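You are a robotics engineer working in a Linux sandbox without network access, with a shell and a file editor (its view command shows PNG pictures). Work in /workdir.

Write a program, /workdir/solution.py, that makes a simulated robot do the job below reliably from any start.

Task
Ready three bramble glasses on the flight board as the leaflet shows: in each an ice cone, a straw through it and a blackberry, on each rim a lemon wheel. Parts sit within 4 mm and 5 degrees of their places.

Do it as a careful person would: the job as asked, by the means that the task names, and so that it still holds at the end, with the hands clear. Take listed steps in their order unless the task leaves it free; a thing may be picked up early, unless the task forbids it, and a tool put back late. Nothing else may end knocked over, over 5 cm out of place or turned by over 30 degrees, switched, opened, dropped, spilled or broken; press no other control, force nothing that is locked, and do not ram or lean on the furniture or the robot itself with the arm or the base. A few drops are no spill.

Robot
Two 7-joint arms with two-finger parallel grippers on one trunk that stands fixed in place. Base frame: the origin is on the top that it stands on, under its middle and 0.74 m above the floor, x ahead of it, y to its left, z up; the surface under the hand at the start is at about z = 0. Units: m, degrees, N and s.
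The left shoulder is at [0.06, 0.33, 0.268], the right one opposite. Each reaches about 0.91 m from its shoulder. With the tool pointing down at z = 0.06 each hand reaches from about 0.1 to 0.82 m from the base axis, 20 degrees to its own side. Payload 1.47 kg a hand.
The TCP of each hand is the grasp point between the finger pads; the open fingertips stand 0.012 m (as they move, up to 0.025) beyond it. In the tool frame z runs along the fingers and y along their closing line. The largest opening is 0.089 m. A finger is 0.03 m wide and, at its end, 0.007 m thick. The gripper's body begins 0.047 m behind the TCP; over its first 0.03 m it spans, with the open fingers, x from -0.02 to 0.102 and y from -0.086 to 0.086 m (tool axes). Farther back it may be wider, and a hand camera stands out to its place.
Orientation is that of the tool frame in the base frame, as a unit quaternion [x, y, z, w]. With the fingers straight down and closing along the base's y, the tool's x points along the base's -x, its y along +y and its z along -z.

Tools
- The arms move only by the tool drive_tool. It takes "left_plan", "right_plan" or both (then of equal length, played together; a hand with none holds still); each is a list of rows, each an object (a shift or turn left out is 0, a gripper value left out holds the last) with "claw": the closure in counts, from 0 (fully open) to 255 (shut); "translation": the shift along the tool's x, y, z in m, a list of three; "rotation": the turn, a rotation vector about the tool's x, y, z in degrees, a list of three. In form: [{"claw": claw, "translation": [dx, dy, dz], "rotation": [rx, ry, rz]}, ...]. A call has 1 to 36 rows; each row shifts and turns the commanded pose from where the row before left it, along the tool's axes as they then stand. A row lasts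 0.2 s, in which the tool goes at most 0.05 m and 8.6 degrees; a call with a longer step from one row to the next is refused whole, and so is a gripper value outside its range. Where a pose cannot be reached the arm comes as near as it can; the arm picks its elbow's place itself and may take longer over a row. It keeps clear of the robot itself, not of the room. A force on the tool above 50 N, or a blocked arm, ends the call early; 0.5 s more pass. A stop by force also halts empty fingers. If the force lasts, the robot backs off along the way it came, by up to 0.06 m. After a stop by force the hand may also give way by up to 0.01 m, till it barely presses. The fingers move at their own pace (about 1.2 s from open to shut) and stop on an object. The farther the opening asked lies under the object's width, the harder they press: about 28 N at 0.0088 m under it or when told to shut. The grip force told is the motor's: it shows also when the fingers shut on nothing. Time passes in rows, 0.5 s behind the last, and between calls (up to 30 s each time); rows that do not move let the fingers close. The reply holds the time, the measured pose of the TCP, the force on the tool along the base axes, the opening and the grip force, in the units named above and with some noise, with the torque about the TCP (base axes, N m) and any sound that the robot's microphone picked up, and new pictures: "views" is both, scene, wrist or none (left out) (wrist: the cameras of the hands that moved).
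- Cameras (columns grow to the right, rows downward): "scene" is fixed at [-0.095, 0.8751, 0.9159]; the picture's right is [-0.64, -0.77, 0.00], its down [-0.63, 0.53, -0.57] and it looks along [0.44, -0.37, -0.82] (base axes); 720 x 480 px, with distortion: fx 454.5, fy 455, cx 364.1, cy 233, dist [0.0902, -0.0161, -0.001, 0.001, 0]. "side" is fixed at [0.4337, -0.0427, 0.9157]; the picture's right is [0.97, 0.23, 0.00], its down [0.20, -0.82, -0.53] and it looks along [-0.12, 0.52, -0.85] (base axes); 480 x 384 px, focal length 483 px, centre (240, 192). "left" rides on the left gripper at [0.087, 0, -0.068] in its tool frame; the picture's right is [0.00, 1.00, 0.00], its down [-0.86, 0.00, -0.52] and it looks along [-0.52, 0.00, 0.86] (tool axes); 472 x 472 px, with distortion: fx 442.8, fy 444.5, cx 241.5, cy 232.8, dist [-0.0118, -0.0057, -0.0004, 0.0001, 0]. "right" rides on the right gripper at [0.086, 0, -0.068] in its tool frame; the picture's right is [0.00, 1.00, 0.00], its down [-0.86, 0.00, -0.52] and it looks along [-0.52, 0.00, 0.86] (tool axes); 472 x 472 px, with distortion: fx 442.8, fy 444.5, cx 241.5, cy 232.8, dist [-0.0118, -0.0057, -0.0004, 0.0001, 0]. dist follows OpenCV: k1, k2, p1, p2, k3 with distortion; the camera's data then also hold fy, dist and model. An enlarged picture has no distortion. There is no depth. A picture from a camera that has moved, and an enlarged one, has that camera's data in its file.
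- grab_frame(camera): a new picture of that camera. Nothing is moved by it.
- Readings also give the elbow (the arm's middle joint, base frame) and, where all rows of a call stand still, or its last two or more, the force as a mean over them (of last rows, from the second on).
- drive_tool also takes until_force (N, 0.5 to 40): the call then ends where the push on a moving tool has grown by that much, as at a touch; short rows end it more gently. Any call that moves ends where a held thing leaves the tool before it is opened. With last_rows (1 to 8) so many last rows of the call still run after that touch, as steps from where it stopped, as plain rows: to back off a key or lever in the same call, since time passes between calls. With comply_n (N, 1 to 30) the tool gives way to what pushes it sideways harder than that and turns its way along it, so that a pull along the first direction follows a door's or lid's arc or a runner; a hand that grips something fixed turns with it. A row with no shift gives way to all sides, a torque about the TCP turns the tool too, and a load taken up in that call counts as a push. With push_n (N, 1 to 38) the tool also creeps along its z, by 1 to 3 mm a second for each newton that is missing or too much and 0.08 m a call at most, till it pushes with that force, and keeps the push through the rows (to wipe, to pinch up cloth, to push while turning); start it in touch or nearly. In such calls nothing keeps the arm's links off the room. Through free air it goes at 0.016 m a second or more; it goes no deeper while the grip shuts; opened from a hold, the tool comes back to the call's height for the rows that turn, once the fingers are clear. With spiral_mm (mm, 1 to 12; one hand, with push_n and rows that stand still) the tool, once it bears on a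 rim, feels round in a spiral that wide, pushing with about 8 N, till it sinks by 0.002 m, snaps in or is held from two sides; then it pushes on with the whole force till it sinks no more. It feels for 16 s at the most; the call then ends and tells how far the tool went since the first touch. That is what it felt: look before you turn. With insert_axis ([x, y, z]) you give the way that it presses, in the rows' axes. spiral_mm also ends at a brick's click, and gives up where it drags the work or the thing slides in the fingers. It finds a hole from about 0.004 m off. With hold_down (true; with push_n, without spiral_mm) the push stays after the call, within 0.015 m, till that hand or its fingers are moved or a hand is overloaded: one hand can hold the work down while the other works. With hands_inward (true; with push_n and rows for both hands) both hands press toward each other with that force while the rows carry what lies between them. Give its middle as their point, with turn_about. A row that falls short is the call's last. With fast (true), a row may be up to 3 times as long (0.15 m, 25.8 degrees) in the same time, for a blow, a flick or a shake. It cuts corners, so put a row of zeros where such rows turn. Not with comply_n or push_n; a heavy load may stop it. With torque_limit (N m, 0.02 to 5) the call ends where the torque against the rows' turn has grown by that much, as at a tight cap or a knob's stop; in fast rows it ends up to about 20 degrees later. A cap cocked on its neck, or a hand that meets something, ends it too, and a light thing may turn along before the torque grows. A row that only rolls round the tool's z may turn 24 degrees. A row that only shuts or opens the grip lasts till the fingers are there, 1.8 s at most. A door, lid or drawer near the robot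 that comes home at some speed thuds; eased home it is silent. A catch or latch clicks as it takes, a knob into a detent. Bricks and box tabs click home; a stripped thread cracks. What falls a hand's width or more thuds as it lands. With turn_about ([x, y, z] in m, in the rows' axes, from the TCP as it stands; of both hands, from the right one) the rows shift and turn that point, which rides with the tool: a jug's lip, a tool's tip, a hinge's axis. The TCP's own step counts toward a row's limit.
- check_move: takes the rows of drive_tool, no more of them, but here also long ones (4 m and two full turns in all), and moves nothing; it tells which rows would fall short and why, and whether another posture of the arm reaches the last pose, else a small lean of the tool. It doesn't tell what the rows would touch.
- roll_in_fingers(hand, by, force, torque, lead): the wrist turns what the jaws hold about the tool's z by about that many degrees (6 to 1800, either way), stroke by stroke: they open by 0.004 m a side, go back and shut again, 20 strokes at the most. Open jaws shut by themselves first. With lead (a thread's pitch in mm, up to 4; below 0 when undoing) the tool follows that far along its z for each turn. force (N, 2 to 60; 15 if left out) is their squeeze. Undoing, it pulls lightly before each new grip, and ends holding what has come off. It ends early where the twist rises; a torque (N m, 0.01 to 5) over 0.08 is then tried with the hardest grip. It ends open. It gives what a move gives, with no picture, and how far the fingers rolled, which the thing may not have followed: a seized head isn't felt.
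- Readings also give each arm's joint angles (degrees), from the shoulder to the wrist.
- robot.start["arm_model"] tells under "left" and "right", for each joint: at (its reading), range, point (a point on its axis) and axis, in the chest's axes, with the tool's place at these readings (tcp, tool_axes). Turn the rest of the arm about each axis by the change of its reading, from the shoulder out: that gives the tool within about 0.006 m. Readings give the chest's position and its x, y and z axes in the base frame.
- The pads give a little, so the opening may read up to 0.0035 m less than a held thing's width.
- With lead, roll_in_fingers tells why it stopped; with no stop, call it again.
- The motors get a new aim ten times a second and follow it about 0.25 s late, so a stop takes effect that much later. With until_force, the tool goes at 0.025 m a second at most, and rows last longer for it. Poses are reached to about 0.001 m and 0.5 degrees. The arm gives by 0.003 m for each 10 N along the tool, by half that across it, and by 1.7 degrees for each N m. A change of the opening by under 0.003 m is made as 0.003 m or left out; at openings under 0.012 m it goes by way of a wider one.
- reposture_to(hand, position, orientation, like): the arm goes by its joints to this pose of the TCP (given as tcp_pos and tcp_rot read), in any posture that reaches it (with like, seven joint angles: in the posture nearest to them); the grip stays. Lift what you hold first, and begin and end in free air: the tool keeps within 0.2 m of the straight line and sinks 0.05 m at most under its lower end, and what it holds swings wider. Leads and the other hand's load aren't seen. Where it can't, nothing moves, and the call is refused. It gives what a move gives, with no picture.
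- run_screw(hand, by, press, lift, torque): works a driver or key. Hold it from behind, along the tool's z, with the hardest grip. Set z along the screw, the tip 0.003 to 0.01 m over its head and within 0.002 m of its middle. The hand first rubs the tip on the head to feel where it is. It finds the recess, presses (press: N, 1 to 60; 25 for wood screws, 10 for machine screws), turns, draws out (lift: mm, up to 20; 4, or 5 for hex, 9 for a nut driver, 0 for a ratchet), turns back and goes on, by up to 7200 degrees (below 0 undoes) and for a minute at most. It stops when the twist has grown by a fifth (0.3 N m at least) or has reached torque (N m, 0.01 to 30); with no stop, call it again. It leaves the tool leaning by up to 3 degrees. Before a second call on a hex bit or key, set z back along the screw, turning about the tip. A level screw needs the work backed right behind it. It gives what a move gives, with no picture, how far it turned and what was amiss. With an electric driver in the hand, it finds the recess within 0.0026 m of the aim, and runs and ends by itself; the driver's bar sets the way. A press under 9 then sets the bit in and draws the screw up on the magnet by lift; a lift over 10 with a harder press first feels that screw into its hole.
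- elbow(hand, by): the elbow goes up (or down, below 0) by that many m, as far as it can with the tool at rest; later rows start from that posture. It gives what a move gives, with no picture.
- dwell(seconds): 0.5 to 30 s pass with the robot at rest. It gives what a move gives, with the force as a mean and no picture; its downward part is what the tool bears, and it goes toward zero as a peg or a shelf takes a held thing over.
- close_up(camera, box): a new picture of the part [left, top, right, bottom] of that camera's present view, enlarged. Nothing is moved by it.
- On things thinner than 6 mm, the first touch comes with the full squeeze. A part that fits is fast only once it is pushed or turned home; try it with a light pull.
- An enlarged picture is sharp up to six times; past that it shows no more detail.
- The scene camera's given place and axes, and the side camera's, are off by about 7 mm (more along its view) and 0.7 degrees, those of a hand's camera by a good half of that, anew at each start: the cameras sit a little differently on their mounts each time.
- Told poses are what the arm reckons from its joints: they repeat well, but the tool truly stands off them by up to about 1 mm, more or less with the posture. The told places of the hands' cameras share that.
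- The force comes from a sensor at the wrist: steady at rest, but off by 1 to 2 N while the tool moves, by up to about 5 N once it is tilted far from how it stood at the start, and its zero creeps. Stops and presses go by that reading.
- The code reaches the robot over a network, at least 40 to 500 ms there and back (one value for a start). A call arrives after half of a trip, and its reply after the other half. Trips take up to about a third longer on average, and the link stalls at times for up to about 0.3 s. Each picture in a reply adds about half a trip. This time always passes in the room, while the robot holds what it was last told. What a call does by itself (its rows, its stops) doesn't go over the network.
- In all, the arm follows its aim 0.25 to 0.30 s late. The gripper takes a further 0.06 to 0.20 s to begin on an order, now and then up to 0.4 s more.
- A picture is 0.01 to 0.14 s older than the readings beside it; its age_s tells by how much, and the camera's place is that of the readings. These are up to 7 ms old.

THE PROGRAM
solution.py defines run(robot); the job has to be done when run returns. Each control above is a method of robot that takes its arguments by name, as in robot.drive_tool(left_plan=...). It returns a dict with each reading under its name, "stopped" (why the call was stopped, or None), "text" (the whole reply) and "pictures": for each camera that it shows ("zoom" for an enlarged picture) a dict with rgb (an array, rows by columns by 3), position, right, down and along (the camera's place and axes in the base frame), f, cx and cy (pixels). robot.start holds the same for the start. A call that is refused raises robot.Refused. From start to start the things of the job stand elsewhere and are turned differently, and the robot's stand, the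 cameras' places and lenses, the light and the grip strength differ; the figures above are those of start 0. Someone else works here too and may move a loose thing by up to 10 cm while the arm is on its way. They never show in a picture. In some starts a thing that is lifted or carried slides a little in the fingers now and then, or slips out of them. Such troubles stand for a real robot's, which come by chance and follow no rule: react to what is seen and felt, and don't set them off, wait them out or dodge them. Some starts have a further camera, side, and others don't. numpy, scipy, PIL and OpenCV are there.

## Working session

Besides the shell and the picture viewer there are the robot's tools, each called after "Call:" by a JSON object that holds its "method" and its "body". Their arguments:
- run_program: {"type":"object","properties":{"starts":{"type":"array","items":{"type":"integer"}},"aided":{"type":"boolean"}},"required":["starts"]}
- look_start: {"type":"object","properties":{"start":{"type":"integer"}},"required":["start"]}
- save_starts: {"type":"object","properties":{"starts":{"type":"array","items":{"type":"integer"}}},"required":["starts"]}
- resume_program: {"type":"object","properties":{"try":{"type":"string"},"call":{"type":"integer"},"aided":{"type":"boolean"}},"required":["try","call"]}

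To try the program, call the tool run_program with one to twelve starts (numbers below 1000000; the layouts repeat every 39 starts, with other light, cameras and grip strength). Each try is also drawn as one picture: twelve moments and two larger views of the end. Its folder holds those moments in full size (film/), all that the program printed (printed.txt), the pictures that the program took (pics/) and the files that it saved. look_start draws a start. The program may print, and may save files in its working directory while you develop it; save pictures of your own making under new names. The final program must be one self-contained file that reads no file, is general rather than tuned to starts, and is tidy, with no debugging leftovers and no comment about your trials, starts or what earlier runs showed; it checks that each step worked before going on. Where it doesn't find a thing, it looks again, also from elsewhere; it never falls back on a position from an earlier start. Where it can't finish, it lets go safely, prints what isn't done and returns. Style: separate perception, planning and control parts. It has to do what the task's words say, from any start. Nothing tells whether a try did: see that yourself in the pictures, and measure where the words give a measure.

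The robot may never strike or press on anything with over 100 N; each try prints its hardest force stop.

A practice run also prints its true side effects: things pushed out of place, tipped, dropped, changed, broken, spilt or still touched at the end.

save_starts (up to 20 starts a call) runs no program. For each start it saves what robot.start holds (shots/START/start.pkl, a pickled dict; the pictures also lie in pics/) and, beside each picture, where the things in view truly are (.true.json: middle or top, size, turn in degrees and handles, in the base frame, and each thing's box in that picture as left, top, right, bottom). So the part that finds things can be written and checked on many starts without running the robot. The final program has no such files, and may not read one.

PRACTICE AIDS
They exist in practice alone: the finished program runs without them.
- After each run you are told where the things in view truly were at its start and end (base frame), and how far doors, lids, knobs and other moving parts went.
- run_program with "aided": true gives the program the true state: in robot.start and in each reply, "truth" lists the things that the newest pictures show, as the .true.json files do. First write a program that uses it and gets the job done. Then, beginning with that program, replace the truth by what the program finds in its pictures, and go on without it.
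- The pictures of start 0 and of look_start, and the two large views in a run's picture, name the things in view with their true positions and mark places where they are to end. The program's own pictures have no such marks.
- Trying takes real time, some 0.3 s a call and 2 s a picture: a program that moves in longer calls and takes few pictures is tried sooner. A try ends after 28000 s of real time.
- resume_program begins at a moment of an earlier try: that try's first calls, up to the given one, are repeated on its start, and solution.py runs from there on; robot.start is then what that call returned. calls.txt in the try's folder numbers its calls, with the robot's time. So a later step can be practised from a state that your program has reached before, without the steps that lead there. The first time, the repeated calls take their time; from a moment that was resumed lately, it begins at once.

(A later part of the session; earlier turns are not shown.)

View /workdir/pics/m2.png

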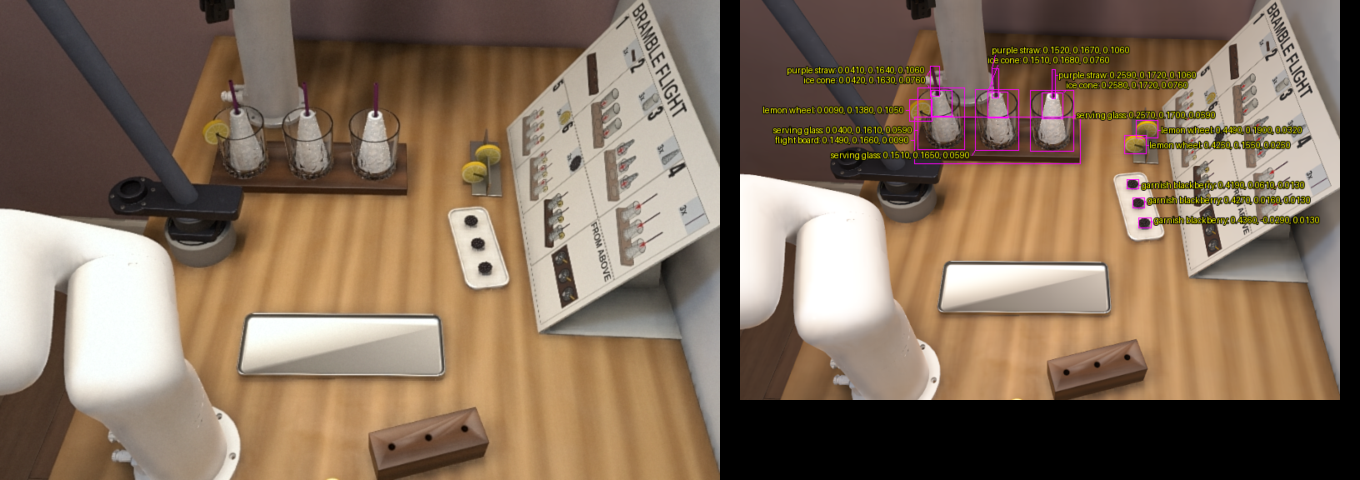

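```bash
cd /workdir && wc -l parts/*.py && cat parts/00_head.py parts/10_geometry.py
```

```text
    70 parts/00_head.py
   132 parts/10_geometry.py
   137 parts/20_view.py
   130 parts/22_search.py
   264 parts/23_fit.py
   151 parts/24_find.py
   127 parts/25_fallen.py
   111 parts/26_scene.py
   341 parts/30_planning.py
   206 parts/35_handling.py
   278 parts/40_control.py
   693 parts/50_job.py
  2640 total
"""Readies three bramble glasses on the flight board, in the order that the leaflet shows.

Parts of this file: measures, geometry, perception, planning, control, and the job itself.
Lengths are in m, angles in rad unless a name says otherwise; places are in the base frame.
"""
import copy
from collections import Counter
from contextlib import suppress
from dataclasses import dataclass, field, replace
from functools import cached_property
from itertools import product

import cv2
import numpy as np
from scipy import ndimage
from scipy.optimize import least_squares
from scipy.spatial import ConvexHull
from scipy.spatial.transform import Rotation

# ======================================================================================
# Measures of the parts, and their places according to the leaflet
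# ======================================================================================

BOARD_LENGTH, BOARD_WIDTH, BOARD_TOP = 0.33, 0.11, 0.018
SEAT_PITCH, SEAT_RADIUS, SEAT_FLOOR = 0.11, 0.0372, 0.011
GLASS_HEIGHT, RIM_RADIUS, LIP_RADIUS = 0.096, 0.0396, 0.0012
CONE_HEIGHT, CONE_FOOT_RADIUS, CONE_TOP_RADIUS = 0.1, 0.028, 0.0108
CONE_TAPER, CONE_FLAT = (CONE_FOOT_RADIUS - CONE_TOP_RADIUS) / CONE_HEIGHT, np.radians(30)     # it has twelve flats
FUNNEL_RADIUS, FUNNEL_DEPTH, CONE_BORE = 0.0062, 0.005, 0.004
STRAW_LENGTH, STRAW_RADIUS, STRAW_BORE = 0.16, 0.003, 0.0024
WHEEL_RADIUS, WHEEL_THICKNESS, SLOT_END = 0.021, 0.007, 0.002
BERRY_AXES, BERRY_LOOK = np.array([0.011, 0.0095, 0.009]), 0.945      # its knobbly outline looks that much smaller

RIM_HEIGHT = SEAT_FLOOR + GLASS_HEIGHT      # of a seated glass
WEDGE_RATIO = 5.1       # a berry between cone and glass sinks this many times as far as the cone moves away
CONE_LEAD = 0.0022      # a cone is first set this far toward the berry's side
TOLERANCE, ANGLE_TOLERANCE = 0.004, np.radians(5)


@dataclass(frozen=True, eq=False)
class Kind:
    """A kind of part. Its own z is up when it stands; the origin is its middle."""
    name: str
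    height: float
    stock_height: float     # of its middle, where it is laid out
    pitch: float            # between neighbours in their holder
    final_height: float     # of its middle, when it is in place
    offset: float           # of its place from the glass's axis
    bearing: float          # of its place, from the board's long axis
    posts: tuple            # upright cylinders that cover it: x, radius, top
    balls: tuple            # balls that cover it: x, z, radius


BOARD = Kind("flight board", BOARD_TOP, 0.009, 0.0, 0.009, 0.0, 0.0,
             tuple((x, BOARD_WIDTH / 2, BOARD_TOP / 2) for x in np.linspace(-0.115, 0.115, 7)), ())
GLASS = Kind("glass", GLASS_HEIGHT, 0.048, 0.14, 0.059, 0.0, 0.0, ((0, 0.041, 0.048),),
             ((0, -0.026, 0.043), (0, 0.026, 0.046)))
CONE = Kind("ice cone", CONE_HEIGHT, 0.054, 0.09, 0.076, 0.0, 0.0,
            ((0, 0.0125, 0.05), (0, 0.0155, 0.04), (0, 0.021, 0.022), (0, 0.029, -0.01)),
            ((0, -0.037, 0.031), (0, 0, 0.024), (0, 0.035, 0.017)))
STRAW = Kind("straw", STRAW_LENGTH, 0.088, 0.045, 0.106, 0.0, 0.0, ((0, 0.004, 0.08),),
             tuple((0, z, 0.005) for z in np.arange(-0.077, 0.08, 0.014)))
WHEEL = Kind("lemon wheel", 2 * WHEEL_RADIUS, 0.032, 0.045, 0.105, RIM_RADIUS, np.radians(34.4),
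             tuple((x, 0.005, top) for x, top in ((-0.017, 0.015), (-0.008, 0.021), (0, 0.021), (0.008, 0.021),
                                                  (0.017, 0.015))), ((0, 0, 0.021),))
BERRY = Kind("blackberry", 2 * BERRY_AXES[2], 0.013, 0.046, 0.085, 0.027, np.radians(241.5),
             ((0, 0.011, 0.009),), ((0, 0, 0.011),))
KINDS = (GLASS, CONE, STRAW, WHEEL, BERRY)      # in the leaflet's order
RESTS_ON = {GLASS: (), CONE: (GLASS,), STRAW: (GLASS, CONE), WHEEL: (GLASS,), BERRY: (GLASS, CONE)}

# ======================================================================================
# Geometry
# ======================================================================================

UP = np.array([0.0, 0.0, 1.0])
LEANING, LYING = 0.2, 0.6       # tilts from which a part no longer counts as upright, and as standing


def plane_rotation(angle, i, j):
    angle = np.asarray(angle, float)
    m = np.zeros(angle.shape + (3, 3))
    m[..., 3 - i - j, 3 - i - j] = 1
    m[..., i, i] = m[..., j, j] = np.cos(angle)
    m[..., j, i] = np.sin(angle)
    m[..., i, j] = -np.sin(angle)
    return m


def rot_x(angle):
    return plane_rotation(angle, 1, 2)


def rot_y(angle):
    return plane_rotation(angle, 2, 0)


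def rot_z(angle):
    return plane_rotation(angle, 0, 1)


def rotvec_of(matrix):
    return Rotation.from_matrix(matrix).as_rotvec()


def matrix_of(rotvec):
    return Rotation.from_rotvec(rotvec).as_matrix()


def wrap(angle, period=2 * np.pi):
    return (angle + period / 2) % period - period / 2


def unit(v):
    return v / np.linalg.norm(v, axis=-1, keepdims=True)


def heading(angle):
    """The level unit vector(s) at this bearing."""
    return np.stack([np.cos(angle), np.sin(angle), np.zeros_like(angle, float)], -1)


def bearing(v):
    return np.arctan2(v[..., 1], v[..., 0])


def at_height(point, z):
    return np.array([point[0], point[1], z])


def level_distance(a, b):
    return float(np.hypot(a[0] - b[0], a[1] - b[1]))


def tool_axes(camera_bearing, lean=0.0):
    """Fingers down, the camera toward `camera_bearing`, the wrist leaning that way by `lean`."""
    return rot_z(camera_bearing) @ rot_y(lean) @ np.diag([1.0, -1.0, -1.0])


@dataclass(eq=False)
class Pose:
    pos: np.ndarray
    rot: np.ndarray

    def __matmul__(self, other):
        return Pose(self.pos + self.rot @ other.pos, self.rot @ other.rot)

    def inverse(self):
        return Pose(-self.pos @ self.rot, self.rot.T)

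    def apply(self, points):
        return self.pos + np.asarray(points) @ self.rot.T

    def shifted(self, by):
        return Pose(self.pos + by, self.rot)

    @property
    def yaw(self):
        return float(bearing(self.rot[:, 0]))

    @property
    def tilt(self):
        return float(np.arccos(np.clip(self.rot[2, 2], -1, 1)))


def standing(pos, yaw=0.0):
    return Pose(np.asarray(pos, float), rot_z(yaw))


@dataclass(eq=False)
class Part:
    kind: Kind
    pose: Pose
    felt: bool = False      # of a cone: whether a flat is known to face along its x
    checked: bool = False   # whether it was seen to be in its place
    baffled: list = field(default_factory=list)     # the sides whose arms have found no way with it

    @property
    def pos(self):
        return self.pose.pos

    @property
    def upright(self):
        return self.pose.tilt < LEANING

    @property
    def lying(self):
        """A wheel that has rolled on its edge does not lie."""
        return abs(self.pose.rot[2, 1]) > np.sin(LYING) if self.kind is WHEEL else self.pose.tilt > LYING

    def balls(self):
        shape = np.array(self.kind.balls)
        return np.c_[self.pose.apply(shape[:, [0, 0, 1]] * [1, 0, 1]), shape[:, 2]]

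    def posts(self):
        if not self.upright:
            balls = self.balls()
            return np.c_[balls[:, :2], balls[:, 3], balls[:, 2] + balls[:, 3]]
        shape = np.array(self.kind.posts)
        tops = self.pose.apply(shape[:, [0, 0, 2]] * [1, 0, 1])
        return np.c_[tops[:, :2], shape[:, 1], tops[:, 2]]
```

```bash
cd /workdir && cat parts/30_planning.py
```

```text
# ======================================================================================
# Planning: the arm's kinematics, its clearance, postures and routes
# ======================================================================================

SHOULDER = {"left": np.array([0.06, 0.33, 0.268]), "right": np.array([0.06, -0.33, 0.268])}
MIRROR = {"left": np.array([1.0, -1.0, 1.0]), "right": np.ones(3)}
JOINT_SIGN = {"left": np.array([-1.0, 1, -1, 1, -1, 1, -1]), "right": np.ones(7)}
JOINT_LOW = np.radians([-175, -116, -175, 30, -175, 6, -175])     # the wrist is never bent through straight
JOINT_HIGH = np.radians([175, 118, 175, 181, 175, 178, 175])
UPPER_ARM = np.array([0.0525, 0.0, 0.293])
FOREARM = np.array([-0.0775, 0.0, 0.3425])
WRIST_TO_TCP = np.array([-0.076, 0.0, 0.247])
CAMERA_IN_TOOL = np.array([0.087, 0.0, -0.068])
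CAMERA_SLANT = np.radians(31.1)
FULL_OPENING = 0.0888
COLUMN_RADIUS, COLUMN_TOP = 0.066, 0.31
CARRY_TILT = np.radians(10)

# Balls that cover the right arm's links: link, centre in the link's frame, radius.
ARM_BALLS = np.array([
    [1, 0, .066, .04, .055], [1, 0, .062, .11, .055], [1, 0, 0, .16, .05],
    [2, 0, 0, .22, .052], [2, .0525, .01, .293, .056],
    [3, 0, -.072, 0, .05], [3, -.035, -.072, .045, .048], [3, -.07, -.066, .09, .048],
    [3, -.0775, 0, .1, .047], [3, -.0775, 0, .145, .045], [3, -.0775, 0, .19, .044],
    [4, 0, -.025, -.12, .037], [4, 0, -.055, -.08, .035], [4, 0, -.06, -.04, .035], [4, 0, -.06, 0, .038],
    [5, 0, 0, 0, .042], [5, -.076, 0, -.02, .044], [5, -.076, 0, .025, .042], [5, -.076, 0, .07, .042]])
ARM_LINKS = ARM_BALLS[:, 0].astype(int)
MAST_BALLS = np.array([[0.05, 0, 0.06, 0.04], [0, 0, 0.04, 0.055], [-0.12, 0, 0.78, 0.12]]
                      + [[-0.2 * z + 0.01, 0, z, 0.04] for z in np.arange(0.1, 0.72, 0.05)])


def fingertip_reach(opening):
    """How far the fingertips stand beyond the TCP at this opening."""
    swing = (opening / 2 - 0.0095) / 0.055
    return 0.025 - 0.055 * (1 - np.sqrt(1 - swing ** 2))


def hand_balls(opening):
    """Balls (x, y, z, radius in the tool frame) that cover the hand at this opening."""
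    half, tip, share = opening / 2, fingertip_reach(opening), opening / FULL_OPENING
    joint = np.array([0, half + 0.012, tip - 0.048])
    knuckle = np.array([0, 0.048 + 0.032 * share, -0.039 - 0.031 * share ** 1.3])
    finger = ([[x, half + 0.0035, tip - 0.005, 0.005] for x in (-0.011, 0, 0.011)]
              + [[x, half + 0.006, tip - d, 0.008] for x in (-0.008, 0.008) for d in (0.018, 0.032)]
              + [[*joint, 0.014], [*(joint + knuckle) / 2, 0.011], [*knuckle, 0.011]]
              + [[x, y, -0.058, 0.012] for x in (-0.009, 0.017) for y in (0.007, 0.024, 0.042)]
              + [[0.004, 0.026, -0.072, 0.026], [0, 0.02, -0.105, 0.034], [0, 0.012, -0.14, 0.038]])
    middle = [[0.004, 0, -0.071, 0.025], [-0.043, 0, -0.092, 0.021], [-0.043, 0, -0.11, 0.021],
              [0.091, 0, -0.083, 0.02], [0.05, 0, -0.115, 0.011], [0.068, 0, -0.104, 0.011]]
    return np.vstack([finger, np.array(finger) * [1, -1, 1, 1], middle])


def link_frames(side, q):
    """Origins (..., 7, 3) and axes (..., 7, 3, 3) of the links; the last is the tool."""
    q = np.asarray(q) * JOINT_SIGN[side]
    axes, r = [], np.eye(3)
    for k in range(7):
        r = r @ (rot_y(q[..., k]) if k % 2 else rot_z(q[..., k] + np.pi * (k == 6)))
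        axes.append(r)
    shoulder = np.broadcast_to(SHOULDER[side], q.shape[:-1] + (3,))
    elbow = shoulder + axes[2] @ UPPER_ARM
    wrist = elbow + axes[3] @ FOREARM
    tcp = wrist + axes[5] @ WRIST_TO_TCP
    return np.stack([shoulder] * 3 + [elbow, wrist, wrist, tcp], -2), np.stack(axes, -3)


def postures(side, pos, rot):
    """Joint angles (n, 7) that put the tool at this pose, one set for each few degrees of wrist roll."""
    q7 = np.radians(np.arange(-168.0, 169.0, 4.0))
    r6 = rot @ rot_z(-q7 - np.pi)
    reach = pos - r6 @ WRIST_TO_TCP - SHOULDER[side]
    a, b = np.linalg.norm(UPPER_ARM), np.linalg.norm(FOREARM)
    found = []
    with np.errstate(invalid="ignore"):
        q4 = (np.arccos(((reach ** 2).sum(1) - a * a - b * b) / (2 * a * b))
              + np.arctan2(UPPER_ARM[0], UPPER_ARM[2]) - np.arctan2(FOREARM[0], FOREARM[2]))
        d4 = rot_y(-q4) @ UPPER_ARM + FOREARM
        d6 = np.einsum("nji,nj->ni", r6, reach)
        spread = np.arccos(d4[:, 2] / np.hypot(d6[:, 0], d6[:, 2]))
        for q6 in -np.arctan2(d6[:, 0], d6[:, 2]) + np.array([spread, -spread]):
            d5 = np.einsum("nij,nj->ni", rot_y(q6), d6)
            q5 = np.arctan2(0, d4[:, 0]) - bearing(d5)
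            r3 = r6 @ rot_y(-q6) @ rot_z(-q5) @ rot_y(-q4)
            for s in (1, -1):
                q1 = np.arctan2(s * r3[:, 1, 2], s * r3[:, 0, 2])
                q2 = s * np.arccos(np.clip(r3[:, 2, 2], -1, 1))
                q3 = np.arctan2(s * r3[:, 2, 1], -s * r3[:, 2, 0])
                found.append(np.stack([q1, q2, q3, q4, wrap(q5), wrap(q6), q7], 1))
    q = np.concatenate(found) * JOINT_SIGN[side]
    return q[joint_margin(q) > 0]


def joint_margin(q):
    return np.minimum(q - JOINT_LOW, JOINT_HIGH - q).min(-1)


def follow(side, q, pos, rot, steps):
    """Postures (steps, n, 7) that the arm's own control takes along straight lines to the poses."""
    origins, axes = link_frames(side, q)
    start, turn = origins[:, 6], rotvec_of(rot @ axes[:, 6].swapaxes(1, 2))
    first, path = axes[:, 6], []
    for share in np.arange(1, steps + 1) / steps:
        for _ in range(2):
            origins, axes = link_frames(side, q)
            joint_axes = np.stack([axes[:, k, :, 2 - k % 2] for k in range(7)], 1) * JOINT_SIGN[side][:, None]
            jacobian = np.concatenate([np.cross(joint_axes, origins[:, 6:] - origins), joint_axes], 2)
            error = np.hstack([start + share * (pos - start) - origins[:, 6],
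                               rotvec_of(matrix_of(share * turn) @ first @ axes[:, 6].swapaxes(1, 2))])
            normal = jacobian.swapaxes(1, 2) @ jacobian + 1e-6 * np.eye(6)
            q = q + (jacobian @ np.linalg.solve(normal, error[..., None]))[..., 0]
        path.append(q)


def arm_balls(side, q, hand):
    """Centres (n, k, 3) and radii (k) of the balls of the arm and of `hand` in postures q (n, 7)."""
    origins, axes = link_frames(side, q)
    links = origins[:, ARM_LINKS] + np.einsum("nkij,kj->nki", axes[:, ARM_LINKS], ARM_BALLS[:, 1:4] * MIRROR[side])
    tool = origins[:, 6:] + hand[:, :3] @ axes[:, 6].swapaxes(1, 2)
    return np.concatenate([links, tool], 1), np.r_[ARM_BALLS[:, 4], hand[:, 3]]


def ball_gaps(centres, radii, others, other_radii):
    """The least gap (n) between two sets of balls."""
    square = ((centres ** 2).sum(-1)[..., None] + (others ** 2).sum(-1)[..., None, :]
              - 2 * centres @ others.swapaxes(-1, -2))
    return (np.sqrt(np.maximum(square, 0)) - radii[:, None] - other_radii).min((-1, -2))


def post_gaps(centres, radii, posts):
    """The least gap (n) between balls and upright cylinders (x, y, radius, top) that stand on the table."""
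    out = np.hypot(centres[..., 0, None] - posts[:, 0], centres[..., 1, None] - posts[:, 1]) - posts[:, 2]
    over = centres[..., 2, None] - posts[:, 3]
    gap = np.hypot(np.maximum(out, 0), np.maximum(over, 0)) + np.minimum(np.maximum(out, over), 0)
    return (gap.min(-1) - radii).min(-1)


@dataclass
class Space:
    """What one arm has to keep clear of."""
    side: str
    room: "Room"
    posts: np.ndarray       # the job's things, as upright cylinders
    other_arm: np.ndarray   # balls

    def room_gap(self, centres, radii):
        gap = self.room.gap(centres, radii)
        return np.minimum(gap, post_gaps(centres, radii, self.posts)) if len(self.posts) else gap

    def hand_gap(self, pos, rot, hand):
        """Clearance (n) of the hand alone at tool poses (n, 3), (n, 3, 3)."""
        centres = pos[:, None] + hand[:, :3] @ rot.swapaxes(1, 2)
        return np.minimum(self.room_gap(centres, hand[:, 3]), self.column_gap(centres, hand[:, 3]) - 0.014)

    def column_gap(self, centres, radii):
        return post_gaps(centres, radii, np.array([[*s[:2], COLUMN_RADIUS, COLUMN_TOP] for s in SHOULDER.values()]))

    def gap(self, q, hand, links_only=False):
        """Clearance (n) of the whole arm in postures (n, 7); `links_only` leaves out hand against room."""
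        centres, radii = arm_balls(self.side, q, hand)
        link = np.r_[ARM_LINKS, np.full(len(hand), 6)]
        fixed = np.vstack([MAST_BALLS, self.other_arm])

        def pick(mask):
            return centres[:, mask], radii[mask]

        gaps = [self.room_gap(*pick(link < 6)) - 0.012,
                self.room.wall_y - (centres[..., 1] + radii)[:, link <= 3].max(1) - 0.028,
                self.column_gap(*pick((link >= 3) & (link < 6))) + 0.004,
                self.column_gap(*pick(link == 6)) - 0.014,
                ball_gaps(*pick(link >= 2), fixed[:, :3], fixed[:, 3]) - 0.01,
                ball_gaps(*pick((link == 4) | (link == 5)), *pick(link <= 2)) + 0.002,
                ball_gaps(*pick(link == 6), *pick(link <= 2)) - 0.037,
                ball_gaps(*pick(link == 6), *pick(link == 3)),
                joint_margin(q) * 0.15 - 0.006]
        if not links_only:
            gaps.append(self.room_gap(*pick(link == 6)))
        return np.min(gaps, 0)


@dataclass
class Stand:
    """A way to work at one place: the tool's axes and its places from above down to the work."""
    rot: np.ndarray
    path: list
    cost: float = 0.0
    posture: np.ndarray = None  # at the path's first place
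    note: object = None


def tightness(gap):
    """The cost of a clearance."""
    return np.where(gap > 0, 4 * np.exp(-np.maximum(gap, 0) / 0.008), np.inf)


def awkwardness(side, q, now):
    """The cost of postures: far from the present one, or far from elbow up."""
    elbow = link_frames(side, q)[0][:, 3]
    return (0.12 * np.abs(q - now).max(1) + 0.04 * np.abs(q - now).sum(1) + 0.1 * q[:, 2] ** 2
            + 0.05 * q[:, 4] ** 2 + 3 * np.maximum(0.45 - elbow[:, 2], 0) + 0.4 * np.maximum(q[:, 6] ** 2 - 6, 0))


def best_stands(space, stands, hand, now, count=4):
    """The stands that the arm can take, each with its best posture and cost, the cheapest first."""
    side, seeds, owner = space.side, [], []
    for k, stand in enumerate(stands):
        places = np.concatenate([np.linspace(a, b, 5) for a, b in zip(stand.path, stand.path[1:] or stand.path)])
        stand.cost += float(tightness(space.hand_gap(places, np.array([stand.rot]), hand).min()))
        q = postures(side, stand.path[-1], stand.rot) if np.isfinite(stand.cost) else []
        if len(q):
            seeds.append(q)
            owner += [k] * len(q)
    if not seeds:
        return []
    q, owner = np.concatenate(seeds), np.array(owner)
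    base = np.array([s.cost for s in stands])
    order = np.argsort(base[owner] + awkwardness(side, q, now))
    kept, costs = [], []
    for chunk in np.array_split(order, len(order) // 400 + 1):
        gap = space.gap(q[chunk], hand, links_only=True)
        kept += list(chunk[gap > 0])
        costs += list((base[owner[chunk]] + awkwardness(side, q[chunk], now) + tightness(gap))[gap > 0])
        if np.sum(np.array(costs) < base[owner[chunk[-1]]] + awkwardness(side, q[chunk[-1:]], now)[0] + 0.3) > 120:
            break
    if not kept:
        return []
    kept = np.array(kept)[np.argsort(costs)[:160]]
    q, owner = q[kept], owner[kept]
    gap = space.gap(q, hand, links_only=True)
    rot = np.array([stands[k].rot for k in owner])
    for i in range(len(stands[0].path) - 2, -1, -1):
        place = np.array([stands[k].path[i] for k in owner])
        path = follow(side, q, place, rot, 6)
        for through in path[1::2]:
            gap = np.minimum(gap, space.gap(through, hand, links_only=True))
        jump = np.abs(np.diff(np.concatenate([q[None], path]), axis=0)).max((0, 2))
        q = path[-1]
        gap[(jump > 0.35) | (np.linalg.norm(link_frames(side, q)[0][:, 6] - place, axis=1) > 0.001)] = -1
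    cost = base[owner] + awkwardness(side, q, now) + tightness(gap)
    chosen = {}
    for i in np.argsort(cost):
        if np.isfinite(cost[i]) and owner[i] not in chosen and len(chosen) < count:
            stand = stands[owner[i]]
            chosen[owner[i]] = Stand(stand.rot, stand.path, float(cost[i]), q[i], stand.note)
    return list(chosen.values())


def tilts(side, q, upright):
    """How far from the vertical the tool-frame direction `upright` points in postures q (n, 7)."""
    return np.arccos(np.clip((link_frames(side, q)[1][:, 6] @ upright)[:, 2], -1, 1))


def levelled(side, q, upright):
    """The postures near q (n, 7) that have the TCP at the same place and `upright` vertical."""
    origins, axes = link_frames(side, q)
    turn = np.cross(axes[:, 6] @ upright, UP) / np.sinc(tilts(side, q, upright) / np.pi)[:, None]
    return follow(side, q, origins[:, 6], matrix_of(turn) @ axes[:, 6], 5)[-1]


def plan_route(space, start, goal, hand, upright=None):
    """Postures to pass through from start to goal (the last one), straight in the joints; None if none is found.

    With `upright`, that direction of the tool frame keeps near the vertical all the way."""
    ends = np.array([start, goal])
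    end_gaps = space.gap(ends, hand)
    most_tilt = None if upright is None else CARRY_TILT + tilts(space.side, ends, upright).max()

    def way(a, b):
        if upright is None or tilts(space.side, np.linspace(a, b, 12), upright).max() < most_tilt / 2:
            return [b]
        between = np.linspace(a, b, int(np.abs(b - a).max() / 0.7) + 3)[1:-1]
        return list(levelled(space.side, between, upright)) + [b]

    def clear(a, b, margin):
        stops = [a] + way(a, b)
        q = np.concatenate([np.linspace(c, d, int(np.abs(d - c).max() / 0.04) + 2) for c, d in zip(stops, stops[1:])])
        if upright is not None and tilts(space.side, q, upright).max() > most_tilt:
            return False
        to_ends = np.abs(q[:, None] - ends).max(2)
        need = np.minimum(margin, (end_gaps - 0.003 + 0.02 * to_ends).min(1))
        coarse = slice(None, None, 5)
        return (space.gap(q[coarse], hand) > need[coarse]).all() and (space.gap(q, hand) > need).all()

    def shortened(route, margin):
        out, i = [], 0
        while i < len(route) - 1:
            j = next(j for j in range(len(route) - 1, i, -1) if j == i + 1 or clear(route[i], route[j], margin))
            out += way(route[i], route[j])
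            i = j
        return out

    rng = np.random.default_rng(0)
    origins, axes = link_frames(space.side, ends)
    raised = [follow(space.side, ends, origins[:, 6] + rise * UP, axes[:, 6], 6)[-1] for rise in (0.06, 0.14)]
    for margin in (0.025, 0.012):
        for via in [[]] + [[r[0]] for r in raised] + [[r[1]] for r in raised] + [list(r) for r in raised]:
            route = [start] + via + [goal]
            if all(clear(a, b, margin) for a, b in zip(route, route[1:])):
                return shortened(route, margin)
        trees = [[(start, None)], [(goal, None)]]
        for attempt in range(300):
            spread = 0.25 + attempt / 250
            samples = start + rng.uniform(-0.1, 1.1, (24, 1)) * (goal - start) + rng.normal(0, spread, (24, 7))
            samples = samples[link_frames(space.side, samples)[1][:, 6, 2, 2] < -0.6]
            if upright is not None and len(samples):
                samples = levelled(space.side, samples, upright)
            if len(samples):
                samples = samples[space.gap(samples, hand) > margin + 0.005]
            if not len(samples):
                continue
            joined = []
            for tree in trees:
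                near = np.argsort([np.linalg.norm(node - samples[0]) for node, _ in tree])[:2]
                parent = next((i for i in near if clear(tree[i][0], samples[0], margin)), None)
                if parent is not None:
                    tree.append((samples[0], parent))
                    joined.append(tree)
            if len(joined) == 2:
                halves = []
                for tree in trees:
                    half, i = [], len(tree) - 1
                    while i is not None:
                        half.append(tree[i][0])
                        i = tree[i][1]
                    halves.append(half)
                return shortened(halves[0][::-1] + halves[1][1:], margin)
    return None


def hops(side, start, goal):
    """A straight joint move cut into pieces over which the tool keeps near a straight line."""
    for count in range(1, 9):
        q = np.linspace(start, goal, 8 * count + 1)
        tcp = link_frames(side, q)[0][:, 6]
        pieces = [tcp[8 * k:8 * k + 9] for k in range(count)]
        if all(np.linalg.norm(p - np.linspace(p[0], p[-1], 9), axis=1).max() < 0.09
               and p[:, 2].min() > min(p[0, 2], p[-1, 2]) - 0.025 for p in pieces):
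            break
    return list(q[8::8])
```

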